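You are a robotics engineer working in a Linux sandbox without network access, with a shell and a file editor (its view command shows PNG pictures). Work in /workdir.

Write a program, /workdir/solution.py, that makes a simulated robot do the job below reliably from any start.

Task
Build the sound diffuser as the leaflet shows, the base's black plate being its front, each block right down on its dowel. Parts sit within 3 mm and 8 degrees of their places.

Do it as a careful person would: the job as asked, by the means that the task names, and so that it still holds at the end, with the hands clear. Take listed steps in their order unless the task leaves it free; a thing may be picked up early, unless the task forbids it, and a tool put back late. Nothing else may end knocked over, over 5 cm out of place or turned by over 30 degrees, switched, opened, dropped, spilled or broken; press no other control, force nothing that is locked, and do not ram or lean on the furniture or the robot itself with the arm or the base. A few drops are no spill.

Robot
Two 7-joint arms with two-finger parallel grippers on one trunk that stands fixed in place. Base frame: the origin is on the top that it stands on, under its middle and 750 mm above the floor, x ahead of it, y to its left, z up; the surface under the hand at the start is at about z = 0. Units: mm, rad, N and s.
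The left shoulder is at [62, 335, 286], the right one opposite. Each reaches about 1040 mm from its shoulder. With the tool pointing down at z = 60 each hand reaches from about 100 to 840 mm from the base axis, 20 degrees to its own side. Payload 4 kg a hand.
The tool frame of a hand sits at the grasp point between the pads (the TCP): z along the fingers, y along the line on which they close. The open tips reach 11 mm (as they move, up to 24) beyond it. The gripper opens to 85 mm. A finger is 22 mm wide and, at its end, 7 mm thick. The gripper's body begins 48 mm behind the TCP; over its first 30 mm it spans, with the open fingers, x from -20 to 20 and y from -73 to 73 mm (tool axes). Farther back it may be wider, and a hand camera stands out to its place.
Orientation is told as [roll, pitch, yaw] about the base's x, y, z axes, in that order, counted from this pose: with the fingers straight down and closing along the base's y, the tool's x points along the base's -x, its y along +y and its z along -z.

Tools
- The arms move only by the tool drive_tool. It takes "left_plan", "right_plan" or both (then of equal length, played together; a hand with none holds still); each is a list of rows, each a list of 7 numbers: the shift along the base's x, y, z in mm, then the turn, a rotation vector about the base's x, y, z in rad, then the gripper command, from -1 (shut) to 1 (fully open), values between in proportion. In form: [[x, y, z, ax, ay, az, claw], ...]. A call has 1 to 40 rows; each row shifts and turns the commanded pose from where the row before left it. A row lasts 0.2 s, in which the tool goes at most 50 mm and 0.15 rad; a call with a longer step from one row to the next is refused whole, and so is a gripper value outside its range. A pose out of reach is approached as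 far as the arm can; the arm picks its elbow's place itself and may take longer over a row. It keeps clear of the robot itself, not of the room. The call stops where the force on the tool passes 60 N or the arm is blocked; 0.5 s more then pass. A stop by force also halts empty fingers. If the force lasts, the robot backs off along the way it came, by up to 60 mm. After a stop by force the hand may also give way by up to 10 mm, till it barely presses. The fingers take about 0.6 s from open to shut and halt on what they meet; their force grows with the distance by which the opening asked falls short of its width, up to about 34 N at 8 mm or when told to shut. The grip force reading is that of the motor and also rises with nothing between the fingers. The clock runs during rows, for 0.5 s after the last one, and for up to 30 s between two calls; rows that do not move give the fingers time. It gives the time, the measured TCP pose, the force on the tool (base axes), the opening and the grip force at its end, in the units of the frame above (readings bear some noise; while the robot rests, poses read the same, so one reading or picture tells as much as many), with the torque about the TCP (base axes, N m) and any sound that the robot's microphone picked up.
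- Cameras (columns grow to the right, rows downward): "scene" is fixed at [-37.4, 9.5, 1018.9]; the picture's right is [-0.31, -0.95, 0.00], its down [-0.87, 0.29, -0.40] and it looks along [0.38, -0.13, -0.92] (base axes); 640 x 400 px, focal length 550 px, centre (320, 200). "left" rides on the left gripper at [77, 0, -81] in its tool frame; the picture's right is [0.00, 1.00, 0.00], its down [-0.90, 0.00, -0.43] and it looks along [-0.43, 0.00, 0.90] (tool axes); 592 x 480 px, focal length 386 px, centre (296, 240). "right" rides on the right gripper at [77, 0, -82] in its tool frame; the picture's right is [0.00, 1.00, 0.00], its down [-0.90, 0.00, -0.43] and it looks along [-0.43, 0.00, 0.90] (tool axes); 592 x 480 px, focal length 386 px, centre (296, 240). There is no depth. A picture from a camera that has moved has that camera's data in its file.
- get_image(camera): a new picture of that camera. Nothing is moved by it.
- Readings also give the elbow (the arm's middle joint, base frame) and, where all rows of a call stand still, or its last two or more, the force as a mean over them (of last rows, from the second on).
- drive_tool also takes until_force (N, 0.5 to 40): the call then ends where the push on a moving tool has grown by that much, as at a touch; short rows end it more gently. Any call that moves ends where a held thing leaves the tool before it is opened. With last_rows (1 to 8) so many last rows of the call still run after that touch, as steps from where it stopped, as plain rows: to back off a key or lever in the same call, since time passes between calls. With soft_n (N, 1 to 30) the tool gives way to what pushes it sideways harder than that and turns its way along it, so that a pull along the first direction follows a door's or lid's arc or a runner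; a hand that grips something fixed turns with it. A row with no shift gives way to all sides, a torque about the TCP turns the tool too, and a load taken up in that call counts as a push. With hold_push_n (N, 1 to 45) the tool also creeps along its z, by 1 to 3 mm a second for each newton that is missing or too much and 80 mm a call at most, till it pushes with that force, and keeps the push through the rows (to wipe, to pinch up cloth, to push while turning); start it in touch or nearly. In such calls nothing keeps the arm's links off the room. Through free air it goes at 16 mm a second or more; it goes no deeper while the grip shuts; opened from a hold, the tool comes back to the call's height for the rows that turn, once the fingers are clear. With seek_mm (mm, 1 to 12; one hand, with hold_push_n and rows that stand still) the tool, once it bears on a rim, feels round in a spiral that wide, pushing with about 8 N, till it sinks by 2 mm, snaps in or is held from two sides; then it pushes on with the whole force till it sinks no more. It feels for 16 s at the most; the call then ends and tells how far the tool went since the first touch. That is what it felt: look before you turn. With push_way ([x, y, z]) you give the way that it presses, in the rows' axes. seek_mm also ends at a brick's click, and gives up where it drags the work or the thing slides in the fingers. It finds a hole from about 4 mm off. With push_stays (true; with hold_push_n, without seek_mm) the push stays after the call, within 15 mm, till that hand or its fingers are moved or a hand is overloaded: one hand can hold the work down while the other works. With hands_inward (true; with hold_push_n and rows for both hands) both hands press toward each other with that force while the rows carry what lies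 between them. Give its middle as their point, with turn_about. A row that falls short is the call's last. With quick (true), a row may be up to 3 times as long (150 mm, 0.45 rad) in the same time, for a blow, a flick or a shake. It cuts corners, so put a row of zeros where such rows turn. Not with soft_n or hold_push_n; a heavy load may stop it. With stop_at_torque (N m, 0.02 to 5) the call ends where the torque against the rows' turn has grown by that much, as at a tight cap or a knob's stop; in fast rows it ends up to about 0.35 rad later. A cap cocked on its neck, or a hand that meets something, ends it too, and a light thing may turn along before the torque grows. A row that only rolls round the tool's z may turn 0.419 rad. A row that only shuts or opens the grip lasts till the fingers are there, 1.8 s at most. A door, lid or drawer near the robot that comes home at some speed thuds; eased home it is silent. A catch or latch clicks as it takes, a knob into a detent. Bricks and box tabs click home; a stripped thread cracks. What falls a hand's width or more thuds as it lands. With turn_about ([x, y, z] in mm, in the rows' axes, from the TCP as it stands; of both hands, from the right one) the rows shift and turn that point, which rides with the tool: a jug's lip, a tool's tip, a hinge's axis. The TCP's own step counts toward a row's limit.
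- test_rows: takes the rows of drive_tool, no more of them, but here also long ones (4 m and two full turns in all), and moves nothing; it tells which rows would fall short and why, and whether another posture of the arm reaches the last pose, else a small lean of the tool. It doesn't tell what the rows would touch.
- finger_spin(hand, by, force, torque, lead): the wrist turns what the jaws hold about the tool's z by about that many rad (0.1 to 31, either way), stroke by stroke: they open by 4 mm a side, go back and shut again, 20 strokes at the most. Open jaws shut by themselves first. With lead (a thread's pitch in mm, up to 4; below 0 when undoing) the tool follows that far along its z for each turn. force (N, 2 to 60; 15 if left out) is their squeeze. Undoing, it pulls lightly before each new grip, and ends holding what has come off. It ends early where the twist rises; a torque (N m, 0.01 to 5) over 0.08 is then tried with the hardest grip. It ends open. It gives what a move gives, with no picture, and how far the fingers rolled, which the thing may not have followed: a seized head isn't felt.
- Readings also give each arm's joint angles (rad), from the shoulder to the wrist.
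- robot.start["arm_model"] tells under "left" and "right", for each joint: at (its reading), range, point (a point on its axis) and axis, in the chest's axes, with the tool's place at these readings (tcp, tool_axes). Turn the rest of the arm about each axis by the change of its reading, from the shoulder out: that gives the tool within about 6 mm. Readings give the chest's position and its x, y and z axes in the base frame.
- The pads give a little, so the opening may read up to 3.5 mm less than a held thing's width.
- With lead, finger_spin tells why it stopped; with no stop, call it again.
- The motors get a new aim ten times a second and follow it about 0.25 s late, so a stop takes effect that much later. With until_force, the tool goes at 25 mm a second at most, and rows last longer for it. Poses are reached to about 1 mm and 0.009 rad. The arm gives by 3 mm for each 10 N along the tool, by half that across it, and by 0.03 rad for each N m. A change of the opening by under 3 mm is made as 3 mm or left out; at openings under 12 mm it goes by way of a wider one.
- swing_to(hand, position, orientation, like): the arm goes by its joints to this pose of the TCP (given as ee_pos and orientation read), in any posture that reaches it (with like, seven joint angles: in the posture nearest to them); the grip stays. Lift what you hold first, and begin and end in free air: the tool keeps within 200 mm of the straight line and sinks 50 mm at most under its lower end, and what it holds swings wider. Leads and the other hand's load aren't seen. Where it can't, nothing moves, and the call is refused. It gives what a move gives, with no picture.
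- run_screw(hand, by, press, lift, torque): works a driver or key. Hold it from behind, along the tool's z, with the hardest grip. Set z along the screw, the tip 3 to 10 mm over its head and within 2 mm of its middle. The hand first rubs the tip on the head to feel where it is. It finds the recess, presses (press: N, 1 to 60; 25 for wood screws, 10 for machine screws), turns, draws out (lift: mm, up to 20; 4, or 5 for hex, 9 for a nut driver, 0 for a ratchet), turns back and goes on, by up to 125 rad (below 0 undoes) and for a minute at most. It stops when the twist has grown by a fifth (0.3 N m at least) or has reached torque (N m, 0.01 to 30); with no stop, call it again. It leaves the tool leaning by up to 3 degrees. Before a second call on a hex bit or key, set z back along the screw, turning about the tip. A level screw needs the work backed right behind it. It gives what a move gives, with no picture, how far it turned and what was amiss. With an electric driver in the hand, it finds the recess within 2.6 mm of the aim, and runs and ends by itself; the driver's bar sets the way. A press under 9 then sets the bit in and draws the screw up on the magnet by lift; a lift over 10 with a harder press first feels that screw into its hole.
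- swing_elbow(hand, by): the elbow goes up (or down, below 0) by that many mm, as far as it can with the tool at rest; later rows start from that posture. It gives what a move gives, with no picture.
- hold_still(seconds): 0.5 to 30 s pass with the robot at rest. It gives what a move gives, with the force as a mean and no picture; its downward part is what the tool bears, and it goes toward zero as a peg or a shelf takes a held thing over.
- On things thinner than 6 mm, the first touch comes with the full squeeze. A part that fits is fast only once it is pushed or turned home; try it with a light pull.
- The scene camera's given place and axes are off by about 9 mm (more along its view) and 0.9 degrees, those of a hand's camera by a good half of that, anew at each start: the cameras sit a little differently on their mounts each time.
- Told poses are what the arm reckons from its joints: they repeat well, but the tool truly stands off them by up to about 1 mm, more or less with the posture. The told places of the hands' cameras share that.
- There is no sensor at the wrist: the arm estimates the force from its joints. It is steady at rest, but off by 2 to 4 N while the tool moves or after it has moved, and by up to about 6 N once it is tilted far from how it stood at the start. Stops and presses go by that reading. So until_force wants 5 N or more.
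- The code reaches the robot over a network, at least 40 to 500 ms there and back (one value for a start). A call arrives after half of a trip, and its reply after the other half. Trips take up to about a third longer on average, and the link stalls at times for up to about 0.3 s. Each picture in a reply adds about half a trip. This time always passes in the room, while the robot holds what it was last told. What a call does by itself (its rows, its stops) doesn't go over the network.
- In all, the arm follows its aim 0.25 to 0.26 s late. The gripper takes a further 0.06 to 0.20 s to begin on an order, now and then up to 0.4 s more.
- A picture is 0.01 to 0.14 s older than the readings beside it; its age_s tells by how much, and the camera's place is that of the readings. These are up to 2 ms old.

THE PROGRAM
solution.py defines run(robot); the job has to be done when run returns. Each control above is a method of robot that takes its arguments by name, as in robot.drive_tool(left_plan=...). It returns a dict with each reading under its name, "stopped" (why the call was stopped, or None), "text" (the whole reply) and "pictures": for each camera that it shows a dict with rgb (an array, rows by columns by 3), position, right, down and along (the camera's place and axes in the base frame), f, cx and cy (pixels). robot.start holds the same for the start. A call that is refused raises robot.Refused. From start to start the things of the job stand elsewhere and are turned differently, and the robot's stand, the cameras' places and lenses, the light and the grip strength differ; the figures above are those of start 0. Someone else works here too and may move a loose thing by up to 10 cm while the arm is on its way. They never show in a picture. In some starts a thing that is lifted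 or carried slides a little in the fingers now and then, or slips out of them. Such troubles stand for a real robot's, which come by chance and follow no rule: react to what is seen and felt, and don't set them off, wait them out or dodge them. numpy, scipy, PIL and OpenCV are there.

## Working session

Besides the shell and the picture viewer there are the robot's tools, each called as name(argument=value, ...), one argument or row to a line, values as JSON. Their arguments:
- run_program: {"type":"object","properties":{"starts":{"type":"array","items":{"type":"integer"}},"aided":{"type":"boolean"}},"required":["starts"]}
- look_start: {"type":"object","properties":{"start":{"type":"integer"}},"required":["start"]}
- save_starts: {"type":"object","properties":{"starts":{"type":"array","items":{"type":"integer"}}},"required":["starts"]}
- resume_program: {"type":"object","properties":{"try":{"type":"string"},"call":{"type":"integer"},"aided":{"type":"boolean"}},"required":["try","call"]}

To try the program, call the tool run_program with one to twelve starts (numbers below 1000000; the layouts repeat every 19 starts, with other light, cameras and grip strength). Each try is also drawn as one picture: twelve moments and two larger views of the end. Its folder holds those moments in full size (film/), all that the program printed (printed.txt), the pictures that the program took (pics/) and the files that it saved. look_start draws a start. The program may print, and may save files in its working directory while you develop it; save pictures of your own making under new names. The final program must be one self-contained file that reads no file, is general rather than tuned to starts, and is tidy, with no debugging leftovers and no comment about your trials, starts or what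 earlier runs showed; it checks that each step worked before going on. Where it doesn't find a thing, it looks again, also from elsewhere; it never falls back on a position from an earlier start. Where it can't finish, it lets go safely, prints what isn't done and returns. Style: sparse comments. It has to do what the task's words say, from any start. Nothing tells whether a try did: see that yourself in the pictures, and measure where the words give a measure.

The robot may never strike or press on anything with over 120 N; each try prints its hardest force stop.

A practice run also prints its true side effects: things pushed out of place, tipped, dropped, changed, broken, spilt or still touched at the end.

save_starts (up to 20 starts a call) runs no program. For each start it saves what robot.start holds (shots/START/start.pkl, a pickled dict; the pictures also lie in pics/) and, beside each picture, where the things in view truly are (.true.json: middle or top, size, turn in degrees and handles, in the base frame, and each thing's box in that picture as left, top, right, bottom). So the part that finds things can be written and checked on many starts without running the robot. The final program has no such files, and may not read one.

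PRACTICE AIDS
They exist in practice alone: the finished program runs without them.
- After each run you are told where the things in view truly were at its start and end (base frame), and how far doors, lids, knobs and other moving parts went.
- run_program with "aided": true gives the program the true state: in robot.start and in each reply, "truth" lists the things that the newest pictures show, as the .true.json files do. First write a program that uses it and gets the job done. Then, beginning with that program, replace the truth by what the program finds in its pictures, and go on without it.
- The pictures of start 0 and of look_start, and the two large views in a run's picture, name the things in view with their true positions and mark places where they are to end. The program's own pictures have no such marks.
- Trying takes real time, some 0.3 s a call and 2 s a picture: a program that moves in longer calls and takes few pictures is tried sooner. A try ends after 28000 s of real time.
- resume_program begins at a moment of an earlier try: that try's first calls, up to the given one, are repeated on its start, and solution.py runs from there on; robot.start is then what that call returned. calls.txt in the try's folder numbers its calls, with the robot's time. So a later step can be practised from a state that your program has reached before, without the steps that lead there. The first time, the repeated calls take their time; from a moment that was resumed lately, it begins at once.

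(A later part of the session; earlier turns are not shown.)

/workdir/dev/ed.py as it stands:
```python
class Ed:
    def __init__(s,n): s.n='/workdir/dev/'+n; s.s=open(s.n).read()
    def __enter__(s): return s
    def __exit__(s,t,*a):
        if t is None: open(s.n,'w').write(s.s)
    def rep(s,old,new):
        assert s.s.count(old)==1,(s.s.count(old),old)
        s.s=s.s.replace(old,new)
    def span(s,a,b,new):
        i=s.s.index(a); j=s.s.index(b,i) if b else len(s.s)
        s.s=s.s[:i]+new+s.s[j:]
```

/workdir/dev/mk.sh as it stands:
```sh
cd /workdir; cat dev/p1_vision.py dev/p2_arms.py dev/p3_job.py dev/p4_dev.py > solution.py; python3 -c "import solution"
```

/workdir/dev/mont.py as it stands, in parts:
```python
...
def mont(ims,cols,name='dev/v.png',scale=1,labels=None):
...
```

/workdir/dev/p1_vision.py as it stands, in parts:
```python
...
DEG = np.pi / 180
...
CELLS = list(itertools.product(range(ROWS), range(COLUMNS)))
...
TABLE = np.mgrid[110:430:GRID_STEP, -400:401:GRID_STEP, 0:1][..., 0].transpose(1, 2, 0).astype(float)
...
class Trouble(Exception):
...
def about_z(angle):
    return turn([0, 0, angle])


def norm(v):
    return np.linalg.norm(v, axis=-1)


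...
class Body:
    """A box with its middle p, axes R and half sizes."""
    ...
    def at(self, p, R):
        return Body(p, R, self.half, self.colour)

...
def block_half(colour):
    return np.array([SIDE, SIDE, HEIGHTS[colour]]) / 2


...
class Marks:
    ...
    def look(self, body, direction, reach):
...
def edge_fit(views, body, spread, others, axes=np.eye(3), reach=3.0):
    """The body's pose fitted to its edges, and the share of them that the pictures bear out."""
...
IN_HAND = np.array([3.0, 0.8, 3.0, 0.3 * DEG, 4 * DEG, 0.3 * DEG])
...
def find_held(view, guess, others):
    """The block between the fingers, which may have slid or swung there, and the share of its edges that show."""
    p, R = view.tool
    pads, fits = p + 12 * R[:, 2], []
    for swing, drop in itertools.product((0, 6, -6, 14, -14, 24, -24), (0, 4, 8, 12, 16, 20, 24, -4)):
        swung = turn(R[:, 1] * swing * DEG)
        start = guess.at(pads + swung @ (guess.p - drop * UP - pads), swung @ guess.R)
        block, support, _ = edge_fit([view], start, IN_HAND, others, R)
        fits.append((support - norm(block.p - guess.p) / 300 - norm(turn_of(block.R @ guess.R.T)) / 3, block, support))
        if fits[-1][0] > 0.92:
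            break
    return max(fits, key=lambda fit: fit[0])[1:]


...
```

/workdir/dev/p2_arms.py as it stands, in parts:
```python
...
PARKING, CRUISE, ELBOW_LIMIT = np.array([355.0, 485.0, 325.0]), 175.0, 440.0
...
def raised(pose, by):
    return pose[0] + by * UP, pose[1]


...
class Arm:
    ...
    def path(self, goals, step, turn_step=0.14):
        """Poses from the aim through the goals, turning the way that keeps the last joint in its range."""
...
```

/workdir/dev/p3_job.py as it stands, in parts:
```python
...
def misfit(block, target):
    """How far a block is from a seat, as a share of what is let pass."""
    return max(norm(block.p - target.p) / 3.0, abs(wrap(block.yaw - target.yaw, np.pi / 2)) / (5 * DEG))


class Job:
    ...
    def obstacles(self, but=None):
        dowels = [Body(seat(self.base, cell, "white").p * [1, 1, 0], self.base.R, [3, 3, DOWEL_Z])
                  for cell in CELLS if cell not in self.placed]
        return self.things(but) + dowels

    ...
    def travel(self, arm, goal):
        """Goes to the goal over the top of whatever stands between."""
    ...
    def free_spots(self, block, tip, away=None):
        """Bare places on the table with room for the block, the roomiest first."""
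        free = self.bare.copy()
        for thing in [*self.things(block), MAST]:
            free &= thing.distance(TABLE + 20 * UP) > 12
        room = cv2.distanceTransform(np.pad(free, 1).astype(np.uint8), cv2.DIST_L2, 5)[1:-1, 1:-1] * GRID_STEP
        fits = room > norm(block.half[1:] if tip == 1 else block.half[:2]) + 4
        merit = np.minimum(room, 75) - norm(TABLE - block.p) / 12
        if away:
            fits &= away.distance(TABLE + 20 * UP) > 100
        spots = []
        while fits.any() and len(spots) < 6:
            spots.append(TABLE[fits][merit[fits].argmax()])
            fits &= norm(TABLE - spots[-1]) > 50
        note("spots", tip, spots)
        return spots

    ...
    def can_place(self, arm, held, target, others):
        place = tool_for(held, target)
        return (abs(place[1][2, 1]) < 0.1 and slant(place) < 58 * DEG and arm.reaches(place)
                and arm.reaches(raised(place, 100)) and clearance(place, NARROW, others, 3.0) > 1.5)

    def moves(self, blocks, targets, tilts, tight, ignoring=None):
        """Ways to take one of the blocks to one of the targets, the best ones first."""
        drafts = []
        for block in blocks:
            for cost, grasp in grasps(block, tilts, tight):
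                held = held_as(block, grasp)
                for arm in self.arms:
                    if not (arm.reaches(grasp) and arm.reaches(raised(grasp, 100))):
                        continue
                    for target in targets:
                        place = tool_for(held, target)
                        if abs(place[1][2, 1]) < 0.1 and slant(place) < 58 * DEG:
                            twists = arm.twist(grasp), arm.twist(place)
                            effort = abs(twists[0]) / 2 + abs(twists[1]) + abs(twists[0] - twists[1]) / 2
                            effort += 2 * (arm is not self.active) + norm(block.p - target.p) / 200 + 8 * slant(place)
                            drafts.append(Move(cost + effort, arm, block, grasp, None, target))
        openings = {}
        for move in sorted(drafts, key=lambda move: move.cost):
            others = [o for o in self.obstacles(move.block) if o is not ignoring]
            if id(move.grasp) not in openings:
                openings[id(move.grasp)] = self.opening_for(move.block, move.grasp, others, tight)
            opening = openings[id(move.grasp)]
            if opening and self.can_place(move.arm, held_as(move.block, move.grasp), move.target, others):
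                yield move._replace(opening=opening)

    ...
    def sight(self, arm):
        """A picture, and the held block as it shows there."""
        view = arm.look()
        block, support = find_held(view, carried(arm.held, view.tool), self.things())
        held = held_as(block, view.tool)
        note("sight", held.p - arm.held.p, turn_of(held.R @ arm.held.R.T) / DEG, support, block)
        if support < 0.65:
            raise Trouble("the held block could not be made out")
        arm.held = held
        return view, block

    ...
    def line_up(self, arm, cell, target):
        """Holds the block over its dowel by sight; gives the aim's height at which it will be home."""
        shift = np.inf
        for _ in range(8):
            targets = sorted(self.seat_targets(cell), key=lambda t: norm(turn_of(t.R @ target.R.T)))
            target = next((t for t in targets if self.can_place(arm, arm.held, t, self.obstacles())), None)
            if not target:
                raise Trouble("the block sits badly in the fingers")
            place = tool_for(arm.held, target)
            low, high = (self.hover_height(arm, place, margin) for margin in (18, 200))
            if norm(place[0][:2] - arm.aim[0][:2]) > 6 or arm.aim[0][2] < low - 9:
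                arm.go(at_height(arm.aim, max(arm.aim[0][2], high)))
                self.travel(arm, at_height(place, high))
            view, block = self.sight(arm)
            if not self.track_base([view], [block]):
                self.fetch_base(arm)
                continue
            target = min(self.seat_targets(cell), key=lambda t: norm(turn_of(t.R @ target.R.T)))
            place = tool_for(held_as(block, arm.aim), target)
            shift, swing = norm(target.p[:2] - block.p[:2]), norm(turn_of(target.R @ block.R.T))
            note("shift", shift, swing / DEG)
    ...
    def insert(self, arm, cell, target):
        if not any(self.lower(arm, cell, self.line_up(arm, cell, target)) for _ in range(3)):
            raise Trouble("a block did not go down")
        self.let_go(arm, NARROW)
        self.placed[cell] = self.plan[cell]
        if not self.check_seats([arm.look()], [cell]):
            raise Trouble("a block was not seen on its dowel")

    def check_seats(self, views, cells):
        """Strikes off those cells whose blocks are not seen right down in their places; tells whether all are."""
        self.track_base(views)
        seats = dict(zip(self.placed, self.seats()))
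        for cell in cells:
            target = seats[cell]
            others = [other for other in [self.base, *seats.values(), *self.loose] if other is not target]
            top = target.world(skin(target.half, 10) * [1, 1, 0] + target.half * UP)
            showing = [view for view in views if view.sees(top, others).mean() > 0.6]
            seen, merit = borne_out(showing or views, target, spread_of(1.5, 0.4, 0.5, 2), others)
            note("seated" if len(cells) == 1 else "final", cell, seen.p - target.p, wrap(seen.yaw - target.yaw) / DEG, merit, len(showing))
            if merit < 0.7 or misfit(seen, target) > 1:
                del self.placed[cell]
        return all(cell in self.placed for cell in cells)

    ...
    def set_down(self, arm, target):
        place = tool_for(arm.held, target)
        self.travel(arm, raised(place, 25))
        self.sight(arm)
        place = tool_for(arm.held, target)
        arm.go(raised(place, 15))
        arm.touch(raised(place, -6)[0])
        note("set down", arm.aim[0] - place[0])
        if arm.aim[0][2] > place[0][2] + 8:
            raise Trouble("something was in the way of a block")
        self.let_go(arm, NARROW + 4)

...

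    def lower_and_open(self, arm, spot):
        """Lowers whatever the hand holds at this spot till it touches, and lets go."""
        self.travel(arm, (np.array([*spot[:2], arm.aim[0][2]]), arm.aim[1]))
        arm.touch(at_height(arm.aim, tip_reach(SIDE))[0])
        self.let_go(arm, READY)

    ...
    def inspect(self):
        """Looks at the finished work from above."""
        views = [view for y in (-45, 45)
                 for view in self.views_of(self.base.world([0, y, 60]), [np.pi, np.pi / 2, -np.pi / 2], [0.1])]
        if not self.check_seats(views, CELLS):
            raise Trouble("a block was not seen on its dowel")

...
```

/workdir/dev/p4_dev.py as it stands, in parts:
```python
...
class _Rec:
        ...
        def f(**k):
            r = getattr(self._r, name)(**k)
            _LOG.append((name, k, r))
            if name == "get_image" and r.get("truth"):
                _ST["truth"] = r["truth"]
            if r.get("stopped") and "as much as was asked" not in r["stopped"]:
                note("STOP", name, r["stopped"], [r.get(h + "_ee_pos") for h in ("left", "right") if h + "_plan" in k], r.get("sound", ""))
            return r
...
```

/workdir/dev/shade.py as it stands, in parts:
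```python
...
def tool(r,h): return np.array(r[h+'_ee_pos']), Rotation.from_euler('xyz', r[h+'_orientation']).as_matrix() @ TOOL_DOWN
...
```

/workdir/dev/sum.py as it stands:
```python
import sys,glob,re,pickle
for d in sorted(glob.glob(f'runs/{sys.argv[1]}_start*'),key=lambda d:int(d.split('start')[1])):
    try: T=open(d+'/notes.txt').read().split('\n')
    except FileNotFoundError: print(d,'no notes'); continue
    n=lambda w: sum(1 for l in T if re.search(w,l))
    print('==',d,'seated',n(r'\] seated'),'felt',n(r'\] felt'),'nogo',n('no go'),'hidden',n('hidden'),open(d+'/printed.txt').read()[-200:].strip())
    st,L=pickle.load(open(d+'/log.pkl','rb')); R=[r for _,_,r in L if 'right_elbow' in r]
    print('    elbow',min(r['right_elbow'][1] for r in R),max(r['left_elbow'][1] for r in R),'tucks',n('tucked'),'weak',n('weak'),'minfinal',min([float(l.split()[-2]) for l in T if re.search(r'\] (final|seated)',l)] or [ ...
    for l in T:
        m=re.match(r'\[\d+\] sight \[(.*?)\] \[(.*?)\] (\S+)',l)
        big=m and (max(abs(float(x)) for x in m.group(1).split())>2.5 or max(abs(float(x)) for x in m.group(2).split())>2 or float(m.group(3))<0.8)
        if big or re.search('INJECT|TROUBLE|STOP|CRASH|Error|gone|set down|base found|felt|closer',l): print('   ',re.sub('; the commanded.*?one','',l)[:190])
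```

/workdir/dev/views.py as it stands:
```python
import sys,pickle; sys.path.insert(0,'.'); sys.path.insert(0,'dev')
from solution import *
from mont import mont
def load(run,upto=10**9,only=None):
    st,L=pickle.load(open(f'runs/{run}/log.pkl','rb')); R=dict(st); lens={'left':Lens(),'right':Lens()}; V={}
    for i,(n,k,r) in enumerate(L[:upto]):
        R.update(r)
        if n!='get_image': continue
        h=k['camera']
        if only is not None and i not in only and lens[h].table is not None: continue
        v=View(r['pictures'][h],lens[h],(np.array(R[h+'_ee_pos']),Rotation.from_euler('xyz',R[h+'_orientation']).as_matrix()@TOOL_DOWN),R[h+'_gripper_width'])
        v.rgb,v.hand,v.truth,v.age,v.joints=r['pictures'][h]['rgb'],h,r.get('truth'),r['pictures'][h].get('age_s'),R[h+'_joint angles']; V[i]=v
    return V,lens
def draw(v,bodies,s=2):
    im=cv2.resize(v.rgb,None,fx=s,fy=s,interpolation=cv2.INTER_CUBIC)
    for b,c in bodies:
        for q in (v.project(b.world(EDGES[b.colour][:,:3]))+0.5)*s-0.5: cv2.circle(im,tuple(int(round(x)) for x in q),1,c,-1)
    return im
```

```bash
cd /workdir && cat > /tmp/e14.py <<'EOF'
import sys; sys.path.insert(0,'/workdir/dev')
from ed import Ed
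with Ed('p1_vision.py') as e:
    e.rep('(0, 4, 8, 12, 16, 20, 24, -4)','(*range(0, 33, 4), -4)')
    e.rep('norm(block.p - guess.p) / 300','norm(block.p - guess.p) / 400')
with Ed('p3_job.py') as e:
    e.rep('''        if support < 0.65:
            raise Trouble("the held''','''        if support < 0.72:
            raise Trouble("the held''')
    e.rep('merit = np.minimum(room, 75) - norm(TABLE - block.p) / 12','merit = np.minimum(room, 75) - norm(TABLE - block.p) / 12 - np.maximum(220 - TABLE[..., 0], 0) / 3')
    e.rep('def check_seats(self, views, cells):','def check_seats(self, views, cells, least):')
    e.rep('if merit < 0.7 or misfit(seen, target) > 1:','if merit < least or misfit(seen, target) > 1:')
    e.rep('self.check_seats([arm.look()], [cell])','self.check_seats([arm.look()], [cell], 0.7)')
    e.rep('self.check_seats(views, CELLS)','self.check_seats(views, CELLS, 0.55)')
    e.span('''        for target in targets:
            if self.can_place(arm, arm.held, target, self.obstacles()):''','''    def lower_and_open''','''        target = next((t for t in targets if self.can_place(arm, arm.held, t, self.obstacles())), None)
        if target:
            with contextlib.suppress(Trouble):
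                self.set_down(arm, target)
        if arm.held:
            self.lower_and_open(arm, [*self.free_spots(block, 1, target), self.origin.p][0])

''')
    e.rep('''        self.travel(arm, raised(place, 25))
        self.sight(arm)''','''        self.travel(arm, raised(place, 40))
        self.sight(arm)''')
    e.rep('''        self.travel(arm, (np.array([*spot[:2], arm.aim[0][2]]), arm.aim[1]))''','''        self.travel(arm, (np.array([*spot[:2], max(arm.aim[0][2], CRUISE)]), arm.aim[1]))''')
EOF
python3 /tmp/e14.py; sh dev/mk.sh; cat > /tmp/q.py <<'EOF'
import sys; sys.path.insert(0,'dev')
from views import *
V,lens=load('021_start5',240,only=[221,223,225])
lens['right'].mount[:]=[-3.07,4.57,-4.48,0,-0.007,0.007]
v=V[221]; g=Body([245.1,-140.8,181.5],about_z(np.pi/2),block_half('red'),'red'); print(v.tool[0])
b,s=find_held(v,g,[]); print(b.p,b.lean/DEG,s,[t for t in v.truth if t['name']=='red block' and t['centre'][2]>100])
mont([draw(v,[(b,(0,255,255))],1)],1)
EOF
python3 /tmp/q.py
```

```text
[ 245.4 -140.1  212.3]
[ 245.08 -141.19  172.72] 5.241040381871937 0.6956521739130435 [{'name': 'red block', 'centre': [244.0, -142.0, 155.0], 'size': [38.0, 38.0, 80.0], 'yaw': 0.0, 'tilt': 3, 'foot_top_z': [114.0, 197.0]}]
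```

```bash
cd /workdir && cat >> /tmp/q.py <<'EOF'
t=g.at([244,-142,155],g.R); f,s,_=edge_fit([v],t,IN_HAND,[],v.tool[1]); print(f.p,f.lean/DEG,s)
mont([draw(v,[(b,(0,255,255))],1),draw(v,[(f,(0,255,0))],1)],2)
EOF
python3 /tmp/q.py
```

```text
[ 245.4 -140.1  212.3]
[ 245.08 -141.19  172.72] 5.241040381871937 0.6956521739130435 [{'name': 'red block', 'centre': [244.0, -142.0, 155.0], 'size': [38.0, 38.0, 80.0], 'yaw': 0.0, 'tilt': 3, 'foot_top_z': [114.0, 197.0]}]
[ 244.14 -142.6   155.33] 2.22073207225177 0.6181818181818182
```

View /workdir/dev/v.png

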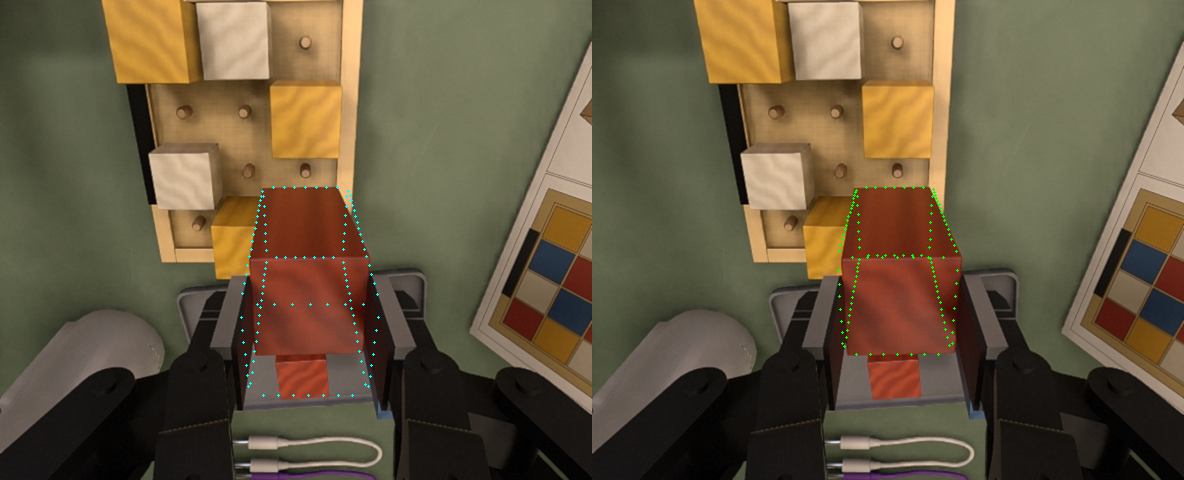

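run_program(
  starts=[18,116,104,142,165,132,136,127],
  aided=true,
)

```text
start 18: the program ran to its end; ended at 619 s after 470 calls; force stops 0; side effects: none; picture: runs/027_start18/film.png
truly, at the start (base frame, mm): diffuser base middle [287.0, -109.0, 21.0], turned -95.0 degrees; yellow block middle [239.0, 245.0, 32.0], turned -88.0 degrees; blue block middle [381.0, 245.0, 56.0], turned -90.0 degrees; white block middle [221.0, -276.0, 20.0], turned -96.0 degrees; red block middle [310.0, 245.0, 44.0], turned -87.0 degrees; white block middle [239.0, 173.0, 20.0], turned -89.0 degrees; red block middle [292.0, -282.0, 44.0], turned -95.0 degrees; blue block middle [363.0, -287.0, 56.0], turned -97.0 degrees; yellow block middle [215.0, -348.0, 32.0], turned -92.0 degrees; blue block middle [381.0, 173.0, 56.0], turned -90.0 degrees; yellow block middle [286.0, -354.0, 32.0], turned -96.0 degrees; red block middle [310.0, 173.0, 44.0], turned -87.0 degrees; white block middle [357.0, -359.0, 20.0], turned -93.0 degrees; leaflet middle [563.0, -58.0, 133.0], turned -88.0 degrees; white lead middle [335.0, -481.0, 4.0]; purple lead middle [334.0, -541.0, 4.0]
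truly, at the end (base frame, mm): diffuser base middle [287.0, -109.0, 21.0], turned -95.0 degrees; yellow block middle [283.0, -168.0, 56.0], turned -96.0 degrees; blue block middle [334.0, -53.0, 80.0], turned -95.0 degrees; white block middle [247.0, -125.0, 44.0], turned -95.0 degrees; red block middle [243.0, -165.0, 68.0], turned -96.0 degrees; white block middle [294.0, -49.0, 44.0], turned -95.0 degrees; red block middle [326.0, -133.0, 68.0], turned 175.0 degrees; blue block middle [286.0, -129.0, 80.0], turned -95.0 degrees; yellow block middle [330.0, -92.0, 56.0], turned -96.0 degrees; blue block middle [250.0, -85.0, 80.0], turned 174.0 degrees; yellow block middle [254.0, -45.0, 56.0], turned -6.0 degrees; red block middle [290.0, -89.0, 68.0], turned -95.0 degrees; white block middle [323.0, -172.0, 44.0], turned -5.0 degrees; white lead middle [335.0, -481.0, 4.0]; yellow lead middle [334.0, 449.0, 4.0]; purple lead middle [334.0, -541.0, 4.0]

start 116: the program ran to its end; ended at 566 s after 380 calls; force stops 0; side effects: none; picture: runs/027_start116/film.png
truly, at the start (base frame, mm): diffuser base middle [280.0, -115.0, 21.0], turned -90.0 degrees; yellow block middle [239.0, 245.0, 32.0], turned -88.0 degrees; blue block middle [381.0, 245.0, 56.0], turned -90.0 degrees; white block middle [234.0, -295.0, 20.0], turned -87.0 degrees; red block middle [310.0, 245.0, 44.0], turned -87.0 degrees; white block middle [239.0, 173.0, 20.0], turned -89.0 degrees; red block middle [305.0, -289.0, 44.0], turned -86.0 degrees; blue block middle [376.0, -282.0, 56.0], turned -88.0 degrees; yellow block middle [241.0, -367.0, 32.0], turned -83.0 degrees; blue block middle [381.0, 173.0, 56.0], turned -90.0 degrees; yellow block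 middle [312.0, -360.0, 32.0], turned -87.0 degrees; red block middle [310.0, 173.0, 44.0], turned -87.0 degrees; white block middle [382.0, -354.0, 20.0], turned -84.0 degrees; leaflet middle [569.0, -88.0, 133.0], turned -95.0 degrees; purple lead middle [334.0, -541.0, 4.0]; orange lead middle [334.0, -601.0, 4.0]
truly, at the end (base frame, mm): diffuser base middle [280.0, -115.0, 21.0], turned -90.0 degrees; yellow block middle [281.0, -175.0, 56.0], turned -90.0 degrees; blue block middle [241.0, -95.0, 80.0], turned -90.0 degrees; white block middle [241.0, -135.0, 44.0], turned 180.0 degrees; red block middle [241.0, -175.0, 68.0], turned -90.0 degrees; white block middle [281.0, -55.0, 44.0], turned -90.0 degrees; red block middle [321.0, -135.0, 68.0], turned 0.0 degrees; blue block middle [281.0, -135.0, 80.0], turned -90.0 degrees; yellow block middle [321.0, -95.0, 56.0], turned -89.0 degrees; blue block middle [321.0, -55.0, 80.0], turned -90.0 degrees; yellow block middle [241.0, -55.0, 56.0], turned 0.0 degrees; red block middle [281.0, -95.0, 68.0], turned -90.0 degrees; white block middle [321.0, -175.0, 44.0], turned 0.0 degrees; white lead middle [335.0, -481.0, 4.0]; yellow lead middle [334.0, 449.0, 4.0]; purple lead middle [334.0, -541.0, 4.0]

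start 104: the program ran to its end; ended at 600 s after 385 calls; force stops 0; side effects: none; picture: runs/027_start104/film.png
truly, at the start (base frame, mm): diffuser base middle [269.0, -112.0, 21.0], turned -92.0 degrees; yellow block middle [232.0, 244.0, 32.0], turned -90.0 degrees; white block middle [223.0, -286.0, 20.0], turned -92.0 degrees; red block middle [303.0, 242.0, 44.0], turned -89.0 degrees; white block middle [230.0, 172.0, 20.0], turned -91.0 degrees; red block middle [294.0, -286.0, 44.0], turned -91.0 degrees; blue block middle [365.0, -285.0, 56.0], turned -93.0 degrees; yellow block middle [224.0, -358.0, 32.0], turned -88.0 degrees; blue block middle [372.0, 168.0, 56.0], turned -92.0 degrees; yellow block middle [295.0, -358.0, 32.0], turned -92.0 degrees; red block middle [301.0, 170.0, 44.0], turned -89.0 degrees; white block middle [366.0, -357.0, 20.0], turned -89.0 degrees; leaflet middle [591.0, -80.0, 133.0], turned -88.0 degrees; orange lead middle [334.0, -601.0, 4.0]; purple lead middle [334.0, -541.0, 4.0]; white lead middle [335.0, -481.0, 4.0]
truly, at the end (base frame, mm): diffuser base middle [269.0, -112.0, 21.0], turned -92.0 degrees; yellow block middle [310.0, -93.0, 56.0], turned -93.0 degrees; blue block middle [231.0, -91.0, 80.0], turned -92.0 degrees; white block middle [272.0, -52.0, 44.0], turned -92.0 degrees; red block middle [228.0, -171.0, 68.0], turned -92.0 degrees; white block middle [308.0, -173.0, 44.0], turned -92.0 degrees; red block middle [309.0, -133.0, 68.0], turned -2.0 degrees; blue block middle [269.0, -132.0, 80.0], turned -92.0 degrees; yellow block middle [268.0, -172.0, 56.0], turned -2.0 degrees; blue block middle [312.0, -53.0, 80.0], turned -92.0 degrees; yellow block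 middle [232.0, -51.0, 56.0], turned -2.0 degrees; red block middle [271.0, -92.0, 68.0], turned -92.0 degrees; white block middle [229.0, -130.0, 44.0], turned -2.0 degrees; white lead middle [335.0, -481.0, 4.0]; yellow lead middle [334.0, 449.0, 4.0]; purple lead middle [334.0, -541.0, 4.0]

start 142: the program ran to its end; ended at 792 s after 526 calls; force stops 0; side effects: none; picture: runs/027_start142/film.png
truly, at the start (base frame, mm): diffuser base middle [269.0, -112.0, 21.0], turned -92.0 degrees; yellow block middle [232.0, 244.0, 32.0], turned -90.0 degrees; blue block middle [374.0, 240.0, 56.0], turned -92.0 degrees; white block middle [223.0, -286.0, 20.0], turned -92.0 degrees; red block middle [303.0, 242.0, 44.0], turned -89.0 degrees; white block middle [230.0, 172.0, 20.0], turned -91.0 degrees; red block middle [294.0, -286.0, 44.0], turned -91.0 degrees; blue block middle [365.0, -285.0, 56.0], turned -93.0 degrees; yellow block middle [224.0, -358.0, 32.0], turned -88.0 degrees; blue block middle [372.0, 168.0, 56.0], turned -92.0 degrees; yellow block middle [295.0, -358.0, 32.0], turned -92.0 degrees; red block middle [301.0, 170.0, 44.0], turned -89.0 degrees; white block middle [366.0, -357.0, 20.0], turned -89.0 degrees; leaflet middle [591.0, -80.0, 133.0], turned -88.0 degrees; purple lead middle [334.0, -541.0, 4.0]; orange lead middle [334.0, -601.0, 4.0]
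truly, at the end (base frame, mm): diffuser base middle [269.0, -112.0, 21.0], turned -92.0 degrees; yellow block middle [268.0, -172.0, 56.0], turned -92.0 degrees; blue block middle [269.0, -132.0, 80.0], turned 177.0 degrees; white block middle [229.0, -131.0, 44.0], turned 178.0 degrees; red block middle [228.0, -170.0, 68.0], turned -92.0 degrees; white block middle [272.0, -52.0, 44.0], turned -92.0 degrees; red block middle [309.0, -133.0, 68.0], turned -2.0 degrees; blue block middle [231.0, -91.0, 80.0], turned 178.0 degrees; yellow block middle [310.0, -94.0, 56.0], turned -92.0 degrees; blue block middle [311.0, -53.0, 80.0], turned -92.0 degrees; yellow block middle [232.0, -51.0, 56.0], turned -2.0 degrees; red block middle [271.0, -92.0, 68.0], turned -92.0 degrees; white block middle [308.0, -174.0, 44.0], turned -1.0 degrees; white lead middle [335.0, -481.0, 4.0]; yellow lead middle [334.0, 449.0, 4.0]; purple lead middle [334.0, -541.0, 4.0]

start 165: the program ran to its end; ended at 504 s after 406 calls; force stops 0; side effects: none; picture: runs/027_start165/film.png
truly, at the start (base frame, mm): diffuser base middle [303.0, -106.0, 21.0], turned -101.0 degrees; yellow block middle [239.0, 245.0, 32.0], turned -88.0 degrees; blue block middle [381.0, 245.0, 56.0], turned -90.0 degrees; white block middle [230.0, -282.0, 20.0], turned -92.0 degrees; red block middle [310.0, 245.0, 44.0], turned -87.0 degrees; white block middle [239.0, 173.0, 20.0], turned -89.0 degrees; red block middle [301.0, -282.0, 44.0], turned -91.0 degrees; blue block middle [372.0, -282.0, 56.0], turned -93.0 degrees; yellow block middle [229.0, -354.0, 32.0], turned -88.0 degrees; blue block middle [381.0, 173.0, 56.0], turned -90.0 degrees; yellow block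 middle [300.0, -354.0, 32.0], turned -92.0 degrees; red block middle [310.0, 173.0, 44.0], turned -87.0 degrees; white block middle [371.0, -354.0, 20.0], turned -89.0 degrees; leaflet middle [603.0, -37.0, 133.0], turned -88.0 degrees; white lead middle [335.0, -481.0, 4.0]; purple lead middle [334.0, -541.0, 4.0]
truly, at the end (base frame, mm): diffuser base middle [303.0, -106.0, 21.0], turned -101.0 degrees; yellow block middle [347.0, -95.0, 56.0], turned -101.0 degrees; blue block middle [269.0, -79.0, 80.0], turned -101.0 degrees; white block middle [332.0, -173.0, 44.0], turned -101.0 degrees; red block middle [254.0, -158.0, 68.0], turned -101.0 degrees; white block middle [316.0, -48.0, 44.0], turned -101.0 degrees; red block middle [340.0, -134.0, 68.0], turned -102.0 degrees; blue block middle [355.0, -55.0, 80.0], turned -11.0 degrees; yellow block middle [277.0, -40.0, 56.0], turned -11.0 degrees; blue block middle [301.0, -126.0, 80.0], turned -102.0 degrees; yellow block middle [293.0, -165.0, 56.0], turned -11.0 degrees; red block middle [308.0, -87.0, 68.0], turned -101.0 degrees; white block middle [262.0, -118.0, 44.0], turned -11.0 degrees; white lead middle [335.0, -481.0, 4.0]; yellow lead middle [334.0, 449.0, 4.0]; purple lead middle [334.0, -541.0, 4.0]

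start 132: the program ran to its end; ended at 468 s after 389 calls; force stops 0; side effects: none; picture: runs/027_start132/film.png
truly, at the start (base frame, mm): diffuser base middle [287.0, -109.0, 21.0], turned -95.0 degrees; yellow block middle [239.0, 245.0, 32.0], turned -88.0 degrees; blue block middle [381.0, 245.0, 56.0], turned -90.0 degrees; white block middle [221.0, -276.0, 20.0], turned -96.0 degrees; red block middle [310.0, 245.0, 44.0], turned -87.0 degrees; white block middle [239.0, 173.0, 20.0], turned -89.0 degrees; red block middle [292.0, -282.0, 44.0], turned -95.0 degrees; blue block middle [363.0, -287.0, 56.0], turned -97.0 degrees; yellow block middle [215.0, -348.0, 32.0], turned -92.0 degrees; blue block middle [381.0, 173.0, 56.0], turned -90.0 degrees; yellow block middle [286.0, -354.0, 32.0], turned -96.0 degrees; red block middle [310.0, 173.0, 44.0], turned -87.0 degrees; white block middle [357.0, -359.0, 20.0], turned -93.0 degrees; purple lead middle [334.0, -541.0, 4.0]; white lead middle [335.0, -481.0, 4.0]; orange lead middle [334.0, -601.0, 4.0]
truly, at the end (base frame, mm): diffuser base middle [287.0, -109.0, 21.0], turned -95.0 degrees; yellow block middle [283.0, -168.0, 56.0], turned -95.0 degrees; blue block middle [286.0, -129.0, 80.0], turned 174.0 degrees; white block middle [246.0, -125.0, 44.0], turned -95.0 degrees; red block middle [243.0, -165.0, 68.0], turned -95.0 degrees; white block middle [294.0, -49.0, 44.0], turned -96.0 degrees; red block middle [326.0, -133.0, 68.0], turned 174.0 degrees; blue block middle [250.0, -85.0, 80.0], turned -95.0 degrees; yellow block middle [329.0, -93.0, 56.0], turned -95.0 degrees; blue block middle [334.0, -53.0, 80.0], turned -96.0 degrees; yellow block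 middle [254.0, -45.0, 56.0], turned -6.0 degrees; red block middle [290.0, -89.0, 68.0], turned -96.0 degrees; white block middle [322.0, -172.0, 44.0], turned -6.0 degrees; white lead middle [335.0, -481.0, 4.0]; yellow lead middle [334.0, 449.0, 4.0]; purple lead middle [334.0, -541.0, 4.0]

start 136: the program ran to its end; ended at 576 s after 365 calls; force stops 0; side effects: none; picture: runs/027_start136/film.png
truly, at the start (base frame, mm): diffuser base middle [199.0, -65.0, 21.0], turned -85.0 degrees; yellow block middle [189.0, 295.0, 32.0], turned -88.0 degrees; blue block middle [331.0, 295.0, 56.0], turned -90.0 degrees; white block middle [189.0, -247.0, 20.0], turned -84.0 degrees; red block middle [260.0, 295.0, 44.0], turned -87.0 degrees; white block middle [189.0, 223.0, 20.0], turned -89.0 degrees; red block middle [259.0, -237.0, 44.0], turned -83.0 degrees; blue block middle [329.0, -227.0, 56.0], turned -85.0 degrees; yellow block middle [199.0, -319.0, 32.0], turned -80.0 degrees; blue block middle [331.0, 223.0, 56.0], turned -90.0 degrees; yellow block middle [269.0, -309.0, 32.0], turned -84.0 degrees; red block middle [260.0, 223.0, 44.0], turned -87.0 degrees; white block middle [339.0, -298.0, 20.0], turned -81.0 degrees; leaflet middle [537.0, -34.0, 133.0], turned -87.0 degrees; purple lead middle [284.0, -491.0, 4.0]; white lead middle [285.0, -431.0, 4.0]
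truly, at the end (base frame, mm): diffuser base middle [199.0, -65.0, 21.0], turned -85.0 degrees; yellow block middle [155.0, -9.0, 56.0], turned -85.0 degrees; blue block middle [158.0, -48.0, 80.0], turned -85.0 degrees; white block middle [195.0, -5.0, 44.0], turned -175.0 degrees; red block middle [198.0, -45.0, 68.0], turned -85.0 degrees; white block middle [245.0, -121.0, 44.0], turned -86.0 degrees; red block middle [165.0, -128.0, 68.0], turned -85.0 degrees; blue block middle [202.0, -85.0, 80.0], turned 5.0 degrees; yellow block middle [205.0, -125.0, 56.0], turned -85.0 degrees; blue block middle [235.0, -1.0, 80.0], turned -85.0 degrees; yellow block middle [238.0, -41.0, 56.0], turned -85.0 degrees; red block middle [241.0, -81.0, 68.0], turned 5.0 degrees; white block middle [162.0, -88.0, 44.0], turned -85.0 degrees; yellow lead middle [284.0, 499.0, 4.0]; purple lead middle [284.0, -491.0, 4.0]; blue lead middle [284.0, 439.0, 4.0]

start 127: the program ran to its end; ended at 551 s after 404 calls; force stops 0; side effects: none; picture: runs/027_start127/film.png
truly, at the start (base frame, mm): diffuser base middle [303.0, -106.0, 21.0], turned -101.0 degrees; yellow block middle [239.0, 245.0, 32.0], turned -88.0 degrees; blue block middle [381.0, 245.0, 56.0], turned -90.0 degrees; white block middle [230.0, -282.0, 20.0], turned -92.0 degrees; red block middle [310.0, 245.0, 44.0], turned -87.0 degrees; white block middle [239.0, 173.0, 20.0], turned -89.0 degrees; red block middle [301.0, -282.0, 44.0], turned -91.0 degrees; blue block middle [372.0, -282.0, 56.0], turned -93.0 degrees; yellow block middle [229.0, -354.0, 32.0], turned -88.0 degrees; blue block middle [381.0, 173.0, 56.0], turned -90.0 degrees; yellow block middle [300.0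, -354.0, 32.0], turned -92.0 degrees; red block middle [310.0, 173.0, 44.0], turned -87.0 degrees; white block middle [371.0, -354.0, 20.0], turned -89.0 degrees; leaflet middle [603.0, -37.0, 133.0], turned -88.0 degrees; purple lead middle [334.0, -541.0, 4.0]; white lead middle [335.0, -481.0, 4.0]
truly, at the end (base frame, mm): diffuser base middle [304.0, -106.0, 21.0], turned -101.0 degrees; yellow block middle [293.0, -165.0, 56.0], turned -101.0 degrees; blue block middle [269.0, -79.0, 80.0], turned -102.0 degrees; white block middle [261.0, -119.0, 44.0], turned -101.0 degrees; red block middle [254.0, -158.0, 68.0], turned -100.0 degrees; white block middle [316.0, -47.0, 44.0], turned -101.0 degrees; red block middle [340.0, -134.0, 68.0], turned -11.0 degrees; blue block middle [301.0, -126.0, 80.0], turned -11.0 degrees; yellow block middle [348.0, -95.0, 56.0], turned -101.0 degrees; blue block middle [355.0, -55.0, 80.0], turned -101.0 degrees; yellow block middle [277.0, -40.0, 56.0], turned -10.0 degrees; red block middle [308.0, -87.0, 68.0], turned -101.0 degrees; white block middle [332.0, -173.0, 44.0], turned -11.0 degrees; white lead middle [335.0, -481.0, 4.0]; yellow lead middle [334.0, 449.0, 4.0]; purple lead middle [334.0, -541.0, 4.0]
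```

```bash
cd /workdir; python3 dev/sum.py 027 | cut -c1-170; for s in 18 142; do echo $s; grep -E 'calibrated|enter' runs/027_start$s/notes.txt | cut -c1-110 | awk '/calib/ || NR>14'; done
```

```text
== runs/027_start18 seated 12 felt 0 nogo 0 hidden 1 
    elbow -350.9 508.1 tucks 8 weak 0 minfinal 0.85
    [189] sight [-0.74  0.65  3.89] [-0.03 -0.73  0.08] 1.00 <yellow [255.2 -44.3 166.6] yaw -5.5 lean 0.7 err [ 0.2 -0.3  0.6] 0.5 t0>
    [264] STOP drive_tool stopped in row 3 (left hand): the held thing left the tool [[381.40 172.30 216.30]] 
    [264] TROUBLE a block slipped out of the fingers
    [318] closer <blue [275.6 219.3  23.3] yaw -103.9 lean 89.9 err [ 0.6 -0.7  0.3] 0.1 t90> 0.99 3
    [368] set down [0.   0.   0.27]
    [388] set down [ 0.    0.   -0.03]
== runs/027_start104 seated 12 felt 0 nogo 0 hidden 1 
    elbow -420.0 417.1 tucks 7 weak 0 minfinal 0.87
    [112] sight [-0.04 -0.61  6.9 ] [ 0.14 -0.44 -0.07] 0.94 <white [271.6 -50.1 152.6] yaw 88.2 lean 0.6 err [0.6 0.9 0.6] 0.2 t1>
    [204] sight [1.18 0.23 3.35] [-0.02 -1.3   0.1 ] 1.00 <yellow [231.2 -51.2 165.8] yaw 178.2 lean 1.4 err [-0.8 -0.2 -0.2] 0.2 t1>
    [223] sight [-0.03  0.06  3.81] [-0.2   0.27  0.06] 0.98 <red [ 309.7 -133.5  131.5] yaw 177.9 lean 0.5 err [-0.3 -0.5  0.5] -0.1 t0>
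== runs/027_start116 seated 12 felt 0 nogo 0 hidden 1 
    elbow -374.8 424.8 tucks 6 weak 0 minfinal 0.92
== runs/027_start127 seated 12 felt 1 nogo 0 hidden 1 
    elbow -387.1 404.2 tucks 5 weak 0 minfinal 0.82
    [90] closer <white [ 370.8 -354.7   20.9] yaw -179.1 lean 0.9 err [-0.2 -0.7  0.9] -0.1 t0> 0.95 3
    [219] sight [ 0.15 -0.13  3.29] [ 0.04 -2.25 -0.09] 1.00 <yellow [275.  -39.9  56.6] yaw -100.6 lean 1.9 err [-2.   0.1  0.6] -0.6 t0>
    [239] sight [-1.08 -0.27  2.69] [ 0.02 -2.75 -0.03] 1.00 <red [ 338.6 -135.8   68.6] yaw -10.7 lean 2.7 err [-1.4 -2.8  0.6] 0.3 t0>
    [269] sight [-0.6   0.38  7.47] [-0.    0.02 -0.11] 0.96 <red [ 252.8 -159.1  175. ] yaw -10.8 lean 0.2 err [-1.2 -0.1 -1. ] 0.2 t0>
    [313] sight [-2.25  0.08 -3.96] [ 0.   -4.47 -0.05] 0.95 <blue [ 299.5 -129.5   82.5] yaw 169.0 lean 4.3 err [-1.5 -3.5  2.5] 0.0 t0>
    [334] base found <wood [ 304.3 -107.1   17. ] yaw -10.7 lean 0.0 err [ 0.5 -0.9 -0. ] 0.3 t0> 0.50
    [334] felt
    [338] sight [ 0.58  0.06 -3.25] [-0.01  0.87  0.02] 1.00 <blue [266.7 -78.4  79.4] yaw -101.1 lean 0.6 err [-2.3 -0.4 -0.6] -0.1 t1>
    [338] base found <wood [ 304.3 -107.1   17. ] yaw -10.7 lean 0.0 err [-0.5 -1.  -0. ] 0.3 t0> 0.50
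== runs/027_start132 seated 12 felt 0 nogo 0 hidden 1 
    elbow -348.2 354.0 tucks 6 weak 0 minfinal 0.87
== runs/027_start136 seated 12 felt 0 nogo 0 hidden 3 
    elbow -353.9 415.1 tucks 5 weak 0 minfinal 0.69
    [185] sight [0.49 0.58 5.3 ] [-0.19 -1.93 -0.02] 0.95 <yellow [154.2  -8.7 164.8] yaw 5.0 lean 2.0 err [ 0.2 -0.7  0.8] -0.0 t1>
== runs/027_start142 seated 12 felt 0 nogo 0 hidden 2 
    elbow -404.2 376.0 tucks 6 weak 0 minfinal 0.97
    [133] sight [-2.11 -0.91  2.79] [ 0.04 -0.3  -0.08] 0.94 <white [ 230.  -129.6  156.5] yaw -1.6 lean 0.4 err [1.  0.4 0.5] 0.4 t0>
    [218] sight [-1.59  0.78  4.39] [0.11 0.17 0.12] 0.98 <red [ 309.8 -134.   130.1] yaw -92.1 lean 0.2 err [ 0.8 -1.  -0.9] 0.9 t0>
    [256] sight [-0.68  0.1   5.33] [-0.19  0.39 -0.02] 0.98 <red [ 227.9 -171.4  176.9] yaw 88.4 lean 0.3 err [-0.1 -0.4 -1.1] 0.4 t0>
    [273] STOP drive_tool stopped in row 3 (right hand): the held thing left the tool [[372.60 167.40 215.70]] 
    [273] TROUBLE a block slipped out of the fingers
    [364] STOP drive_tool stopped in row 4 (right hand): the held thing left the tool [[365.50 -286.80 223.50]] 
    [364] TROUBLE a block slipped out of the fingers
    [412] closer <blue [ 295.6 -282.1   23.8] yaw -84.9 lean 89.9 err [ 0.6 -0.1  0.8] 0.1 t90> 0.99 3
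    [429] set down [ 0.    0.   -0.02]
    [442] sight [-2.18  1.31 -0.5 ] [ 0.29 -2.54 -0.27] 0.91 <blue [167.4  69.7  93.3] yaw -90.1 lean 2.2 err [-0.6 -0.3  6.3] -0.1 t2>
    [444] set down [0.   0.   6.15]
== runs/027_start165 seated 12 felt 0 nogo 0 hidden 1 
    elbow -380.9 402.8 tucks 7 weak 0 minfinal 0.94
    [80] TROUBLE the fingers met something
    [159] set down [0.   0.   0.52]
18
[32] calibrated left [ -4.6   -4.71 -13.03  -0.    -0.    -0.  ] [0.21 0.19 0.22 0.25 0.24 0.23 0.23] <wood [ 
[68] calibrated right [-3.35  1.94 -3.02 -0.01 -0.    0.  ] [0.28 0.21 0.18 0.29 0.22 0.16] <wood [ 288.5 -109
[318] enter <blue [275.6 219.3  23.3] yaw -103.9 lean 89.9 err [ 0.6 -0.7  0.3] 0.1 t90> -1 1
142
[34] calibrated left [-0.66  0.3   1.77 -0.01 -0.   -0.  ] [0.35 0.22 0.29 0.15 0.16 0.19] <wood [ 270.1 -111.
[73] calibrated right [-0.42 -0.11  3.59  0.    0.    0.  ] [0.18 0.21 0.28 0.27 0.19 0.20] <wood [ 270.1 -112
[311] enter <blue [385.6 194.2  56.1] yaw -95.1 lean 0.1 err [0.6 0.2 0.1] 0.9 t0> -1 0
[412] enter <blue [ 295.6 -282.1   23.8] yaw -84.9 lean 89.9 err [ 0.6 -0.1  0.8] 0.1 t90> -1 1
```

```bash
cd /workdir && grep -E 'calibrated|lowered|\] off|shift' runs/027_start127/notes.txt | cut -c1-150 | awk '/shift/{s=$0;next}{print $0, (/lowered/? "   <- " s : "")}'; python3 - <<'EOF'
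import pickle,numpy as np
st,L=pickle.load(open('/workdir/runs/027_start18/log.pkl','rb'))
for i,(n,k,r) in enumerate(L):
    if 'left_elbow' in r and r['left_elbow'][1]>440: print(i,n,len(k.get('left_plan',[])),r['left_elbow'],r['left_ee_pos'],r['left_orientation'],r['left_joint angles'])
EOF
grep -h lowered runs/02[17]*/notes.txt | awk '{print $5, $6}' | python3 -c "
import sys,numpy as np
R=[l.split() for l in sys.stdin]; d=np.array([float(b) for a,b in R if a=='True']); print(len(R),len(d),np.percentile(d,[0,2,10,50,90,95,98]))"
```

```text
[33] calibrated left [-0.92  0.19 -4.09 -0.    0.    0.  ] [0.17 0.20 0.27 0.10 0.09 0.11] <wood [ 303.5 -107.3   17. ] yaw -10.9 lean 0.0 err [-0.3 - 
[69] calibrated right [ 1.47 -0.59 -4.54  0.01  0.01  0.  ] [0.19 0.16 0.41 0.33 0.22 0.36] <wood [ 303.4 -107.1   17. ] yaw -10.7 lean 0.0 err [-0.4  
[114] lowered (0, 3) True 0.58 [ 0.  -1.1  0.8]    <- [112] shift 0.46 0.35
[132] lowered (1, 0) True -0.98 [ 0.  -1.   1.7]    <- [130] shift 0.33 0.51
[154] lowered (2, 2) True 0.09 [ 1.9 -0.3  2.3]    <- [152] shift 0.62 0.10
[172] lowered (0, 1) True 0.45 [ 0.1 -0.1  2.2]    <- [170] shift 0.16 0.52
[196] lowered (1, 3) True 0.14 [0.5 0.2 0.5]    <- [194] shift 0.39 0.27
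[218] lowered (2, 0) True 3.74 [-0.4 -0.4  1.6]    <- [216] shift 0.86 0.39
[219] off [-1.14  0.69  0.58] 
[238] lowered (0, 2) True 3.58 [-0.2  0.2  0.2]    <- [236] shift 0.71 0.29
[239] off [-0.31 -1.02  0.63] 
[255] lowered (1, 1) True -1.81 [ 0.  -0.3  0.5]    <- [253] shift 0.72 0.43
[275] lowered (2, 3) True -2.66 [-0.1 -1.  -0.3]    <- [273] shift 0.47 0.25
[276] off [-1.35  0.06 -0.75] 
[292] lowered (0, 0) True -0.41 [-0.2 -0.7 -0.1]    <- [290] shift 0.11 0.49
[312] lowered (1, 2) True -2.94 [1.1 0.  1. ]    <- [310] shift 0.51 0.38
[313] off [-0.74 -2.4   2.5 ] 
[333] lowered (2, 1) True 12.25 [-0.3  0.  -0.8]    <- [331] shift 0.65 0.22
[334] off [-0.44  0.5  12.84] 
[337] lowered (2, 1) True -3.86 [ 0.2 -2.2  1.3]    <- [331] shift 0.65 0.22
[338] off [-2.03  1.58 -0.62] 
384 drive_tool 14 [405.2, 497.9, 458.9] [230.1, 82.9, 75.2] [-0.005, 0.967, 0.778] [-0.435, 1.159, -0.929, 2.14, -0.002, 0.641, 2.047]
386 drive_tool 1 [414.9, 497.0, 437.8] [230.5, 84.8, 49.4] [-0.005, 0.964, 0.778] [-0.419, 1.213, -0.883, 2.131, 0.035, 0.604, 2.065]
387 drive_tool 4 [421.9, 494.9, 423.9] [230.3, 84.6, 33.9] [-0.005, 0.962, 0.778] [-0.408, 1.248, -0.86, 2.122, 0.056, 0.583, 2.073]
388 drive_tool 1 [421.9, 494.9, 423.9] [230.3, 84.6, 33.9] [-0.005, 0.963, 0.779] [-0.408, 1.248, -0.86, 2.122, 0.056, 0.583, 2.073]
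389 drive_tool 2 [395.9, 502.1, 471.1] [231.1, 84.7, 89.1] [-0.007, 0.962, 0.777] [-0.452, 1.127, -0.962, 2.143, -0.003, 0.667, 2.018]
391 drive_tool 2 [344.1, 508.1, 541.1] [230.0, 85.3, 174.9] [0.002, 0.956, 0.784] [-0.532, 0.934, -1.119, 2.126, -0.129, 0.838, 1.953]
158 157 [-3.86   -2.4332 -1.134  -0.06    1.186   1.558   3.7208]
```

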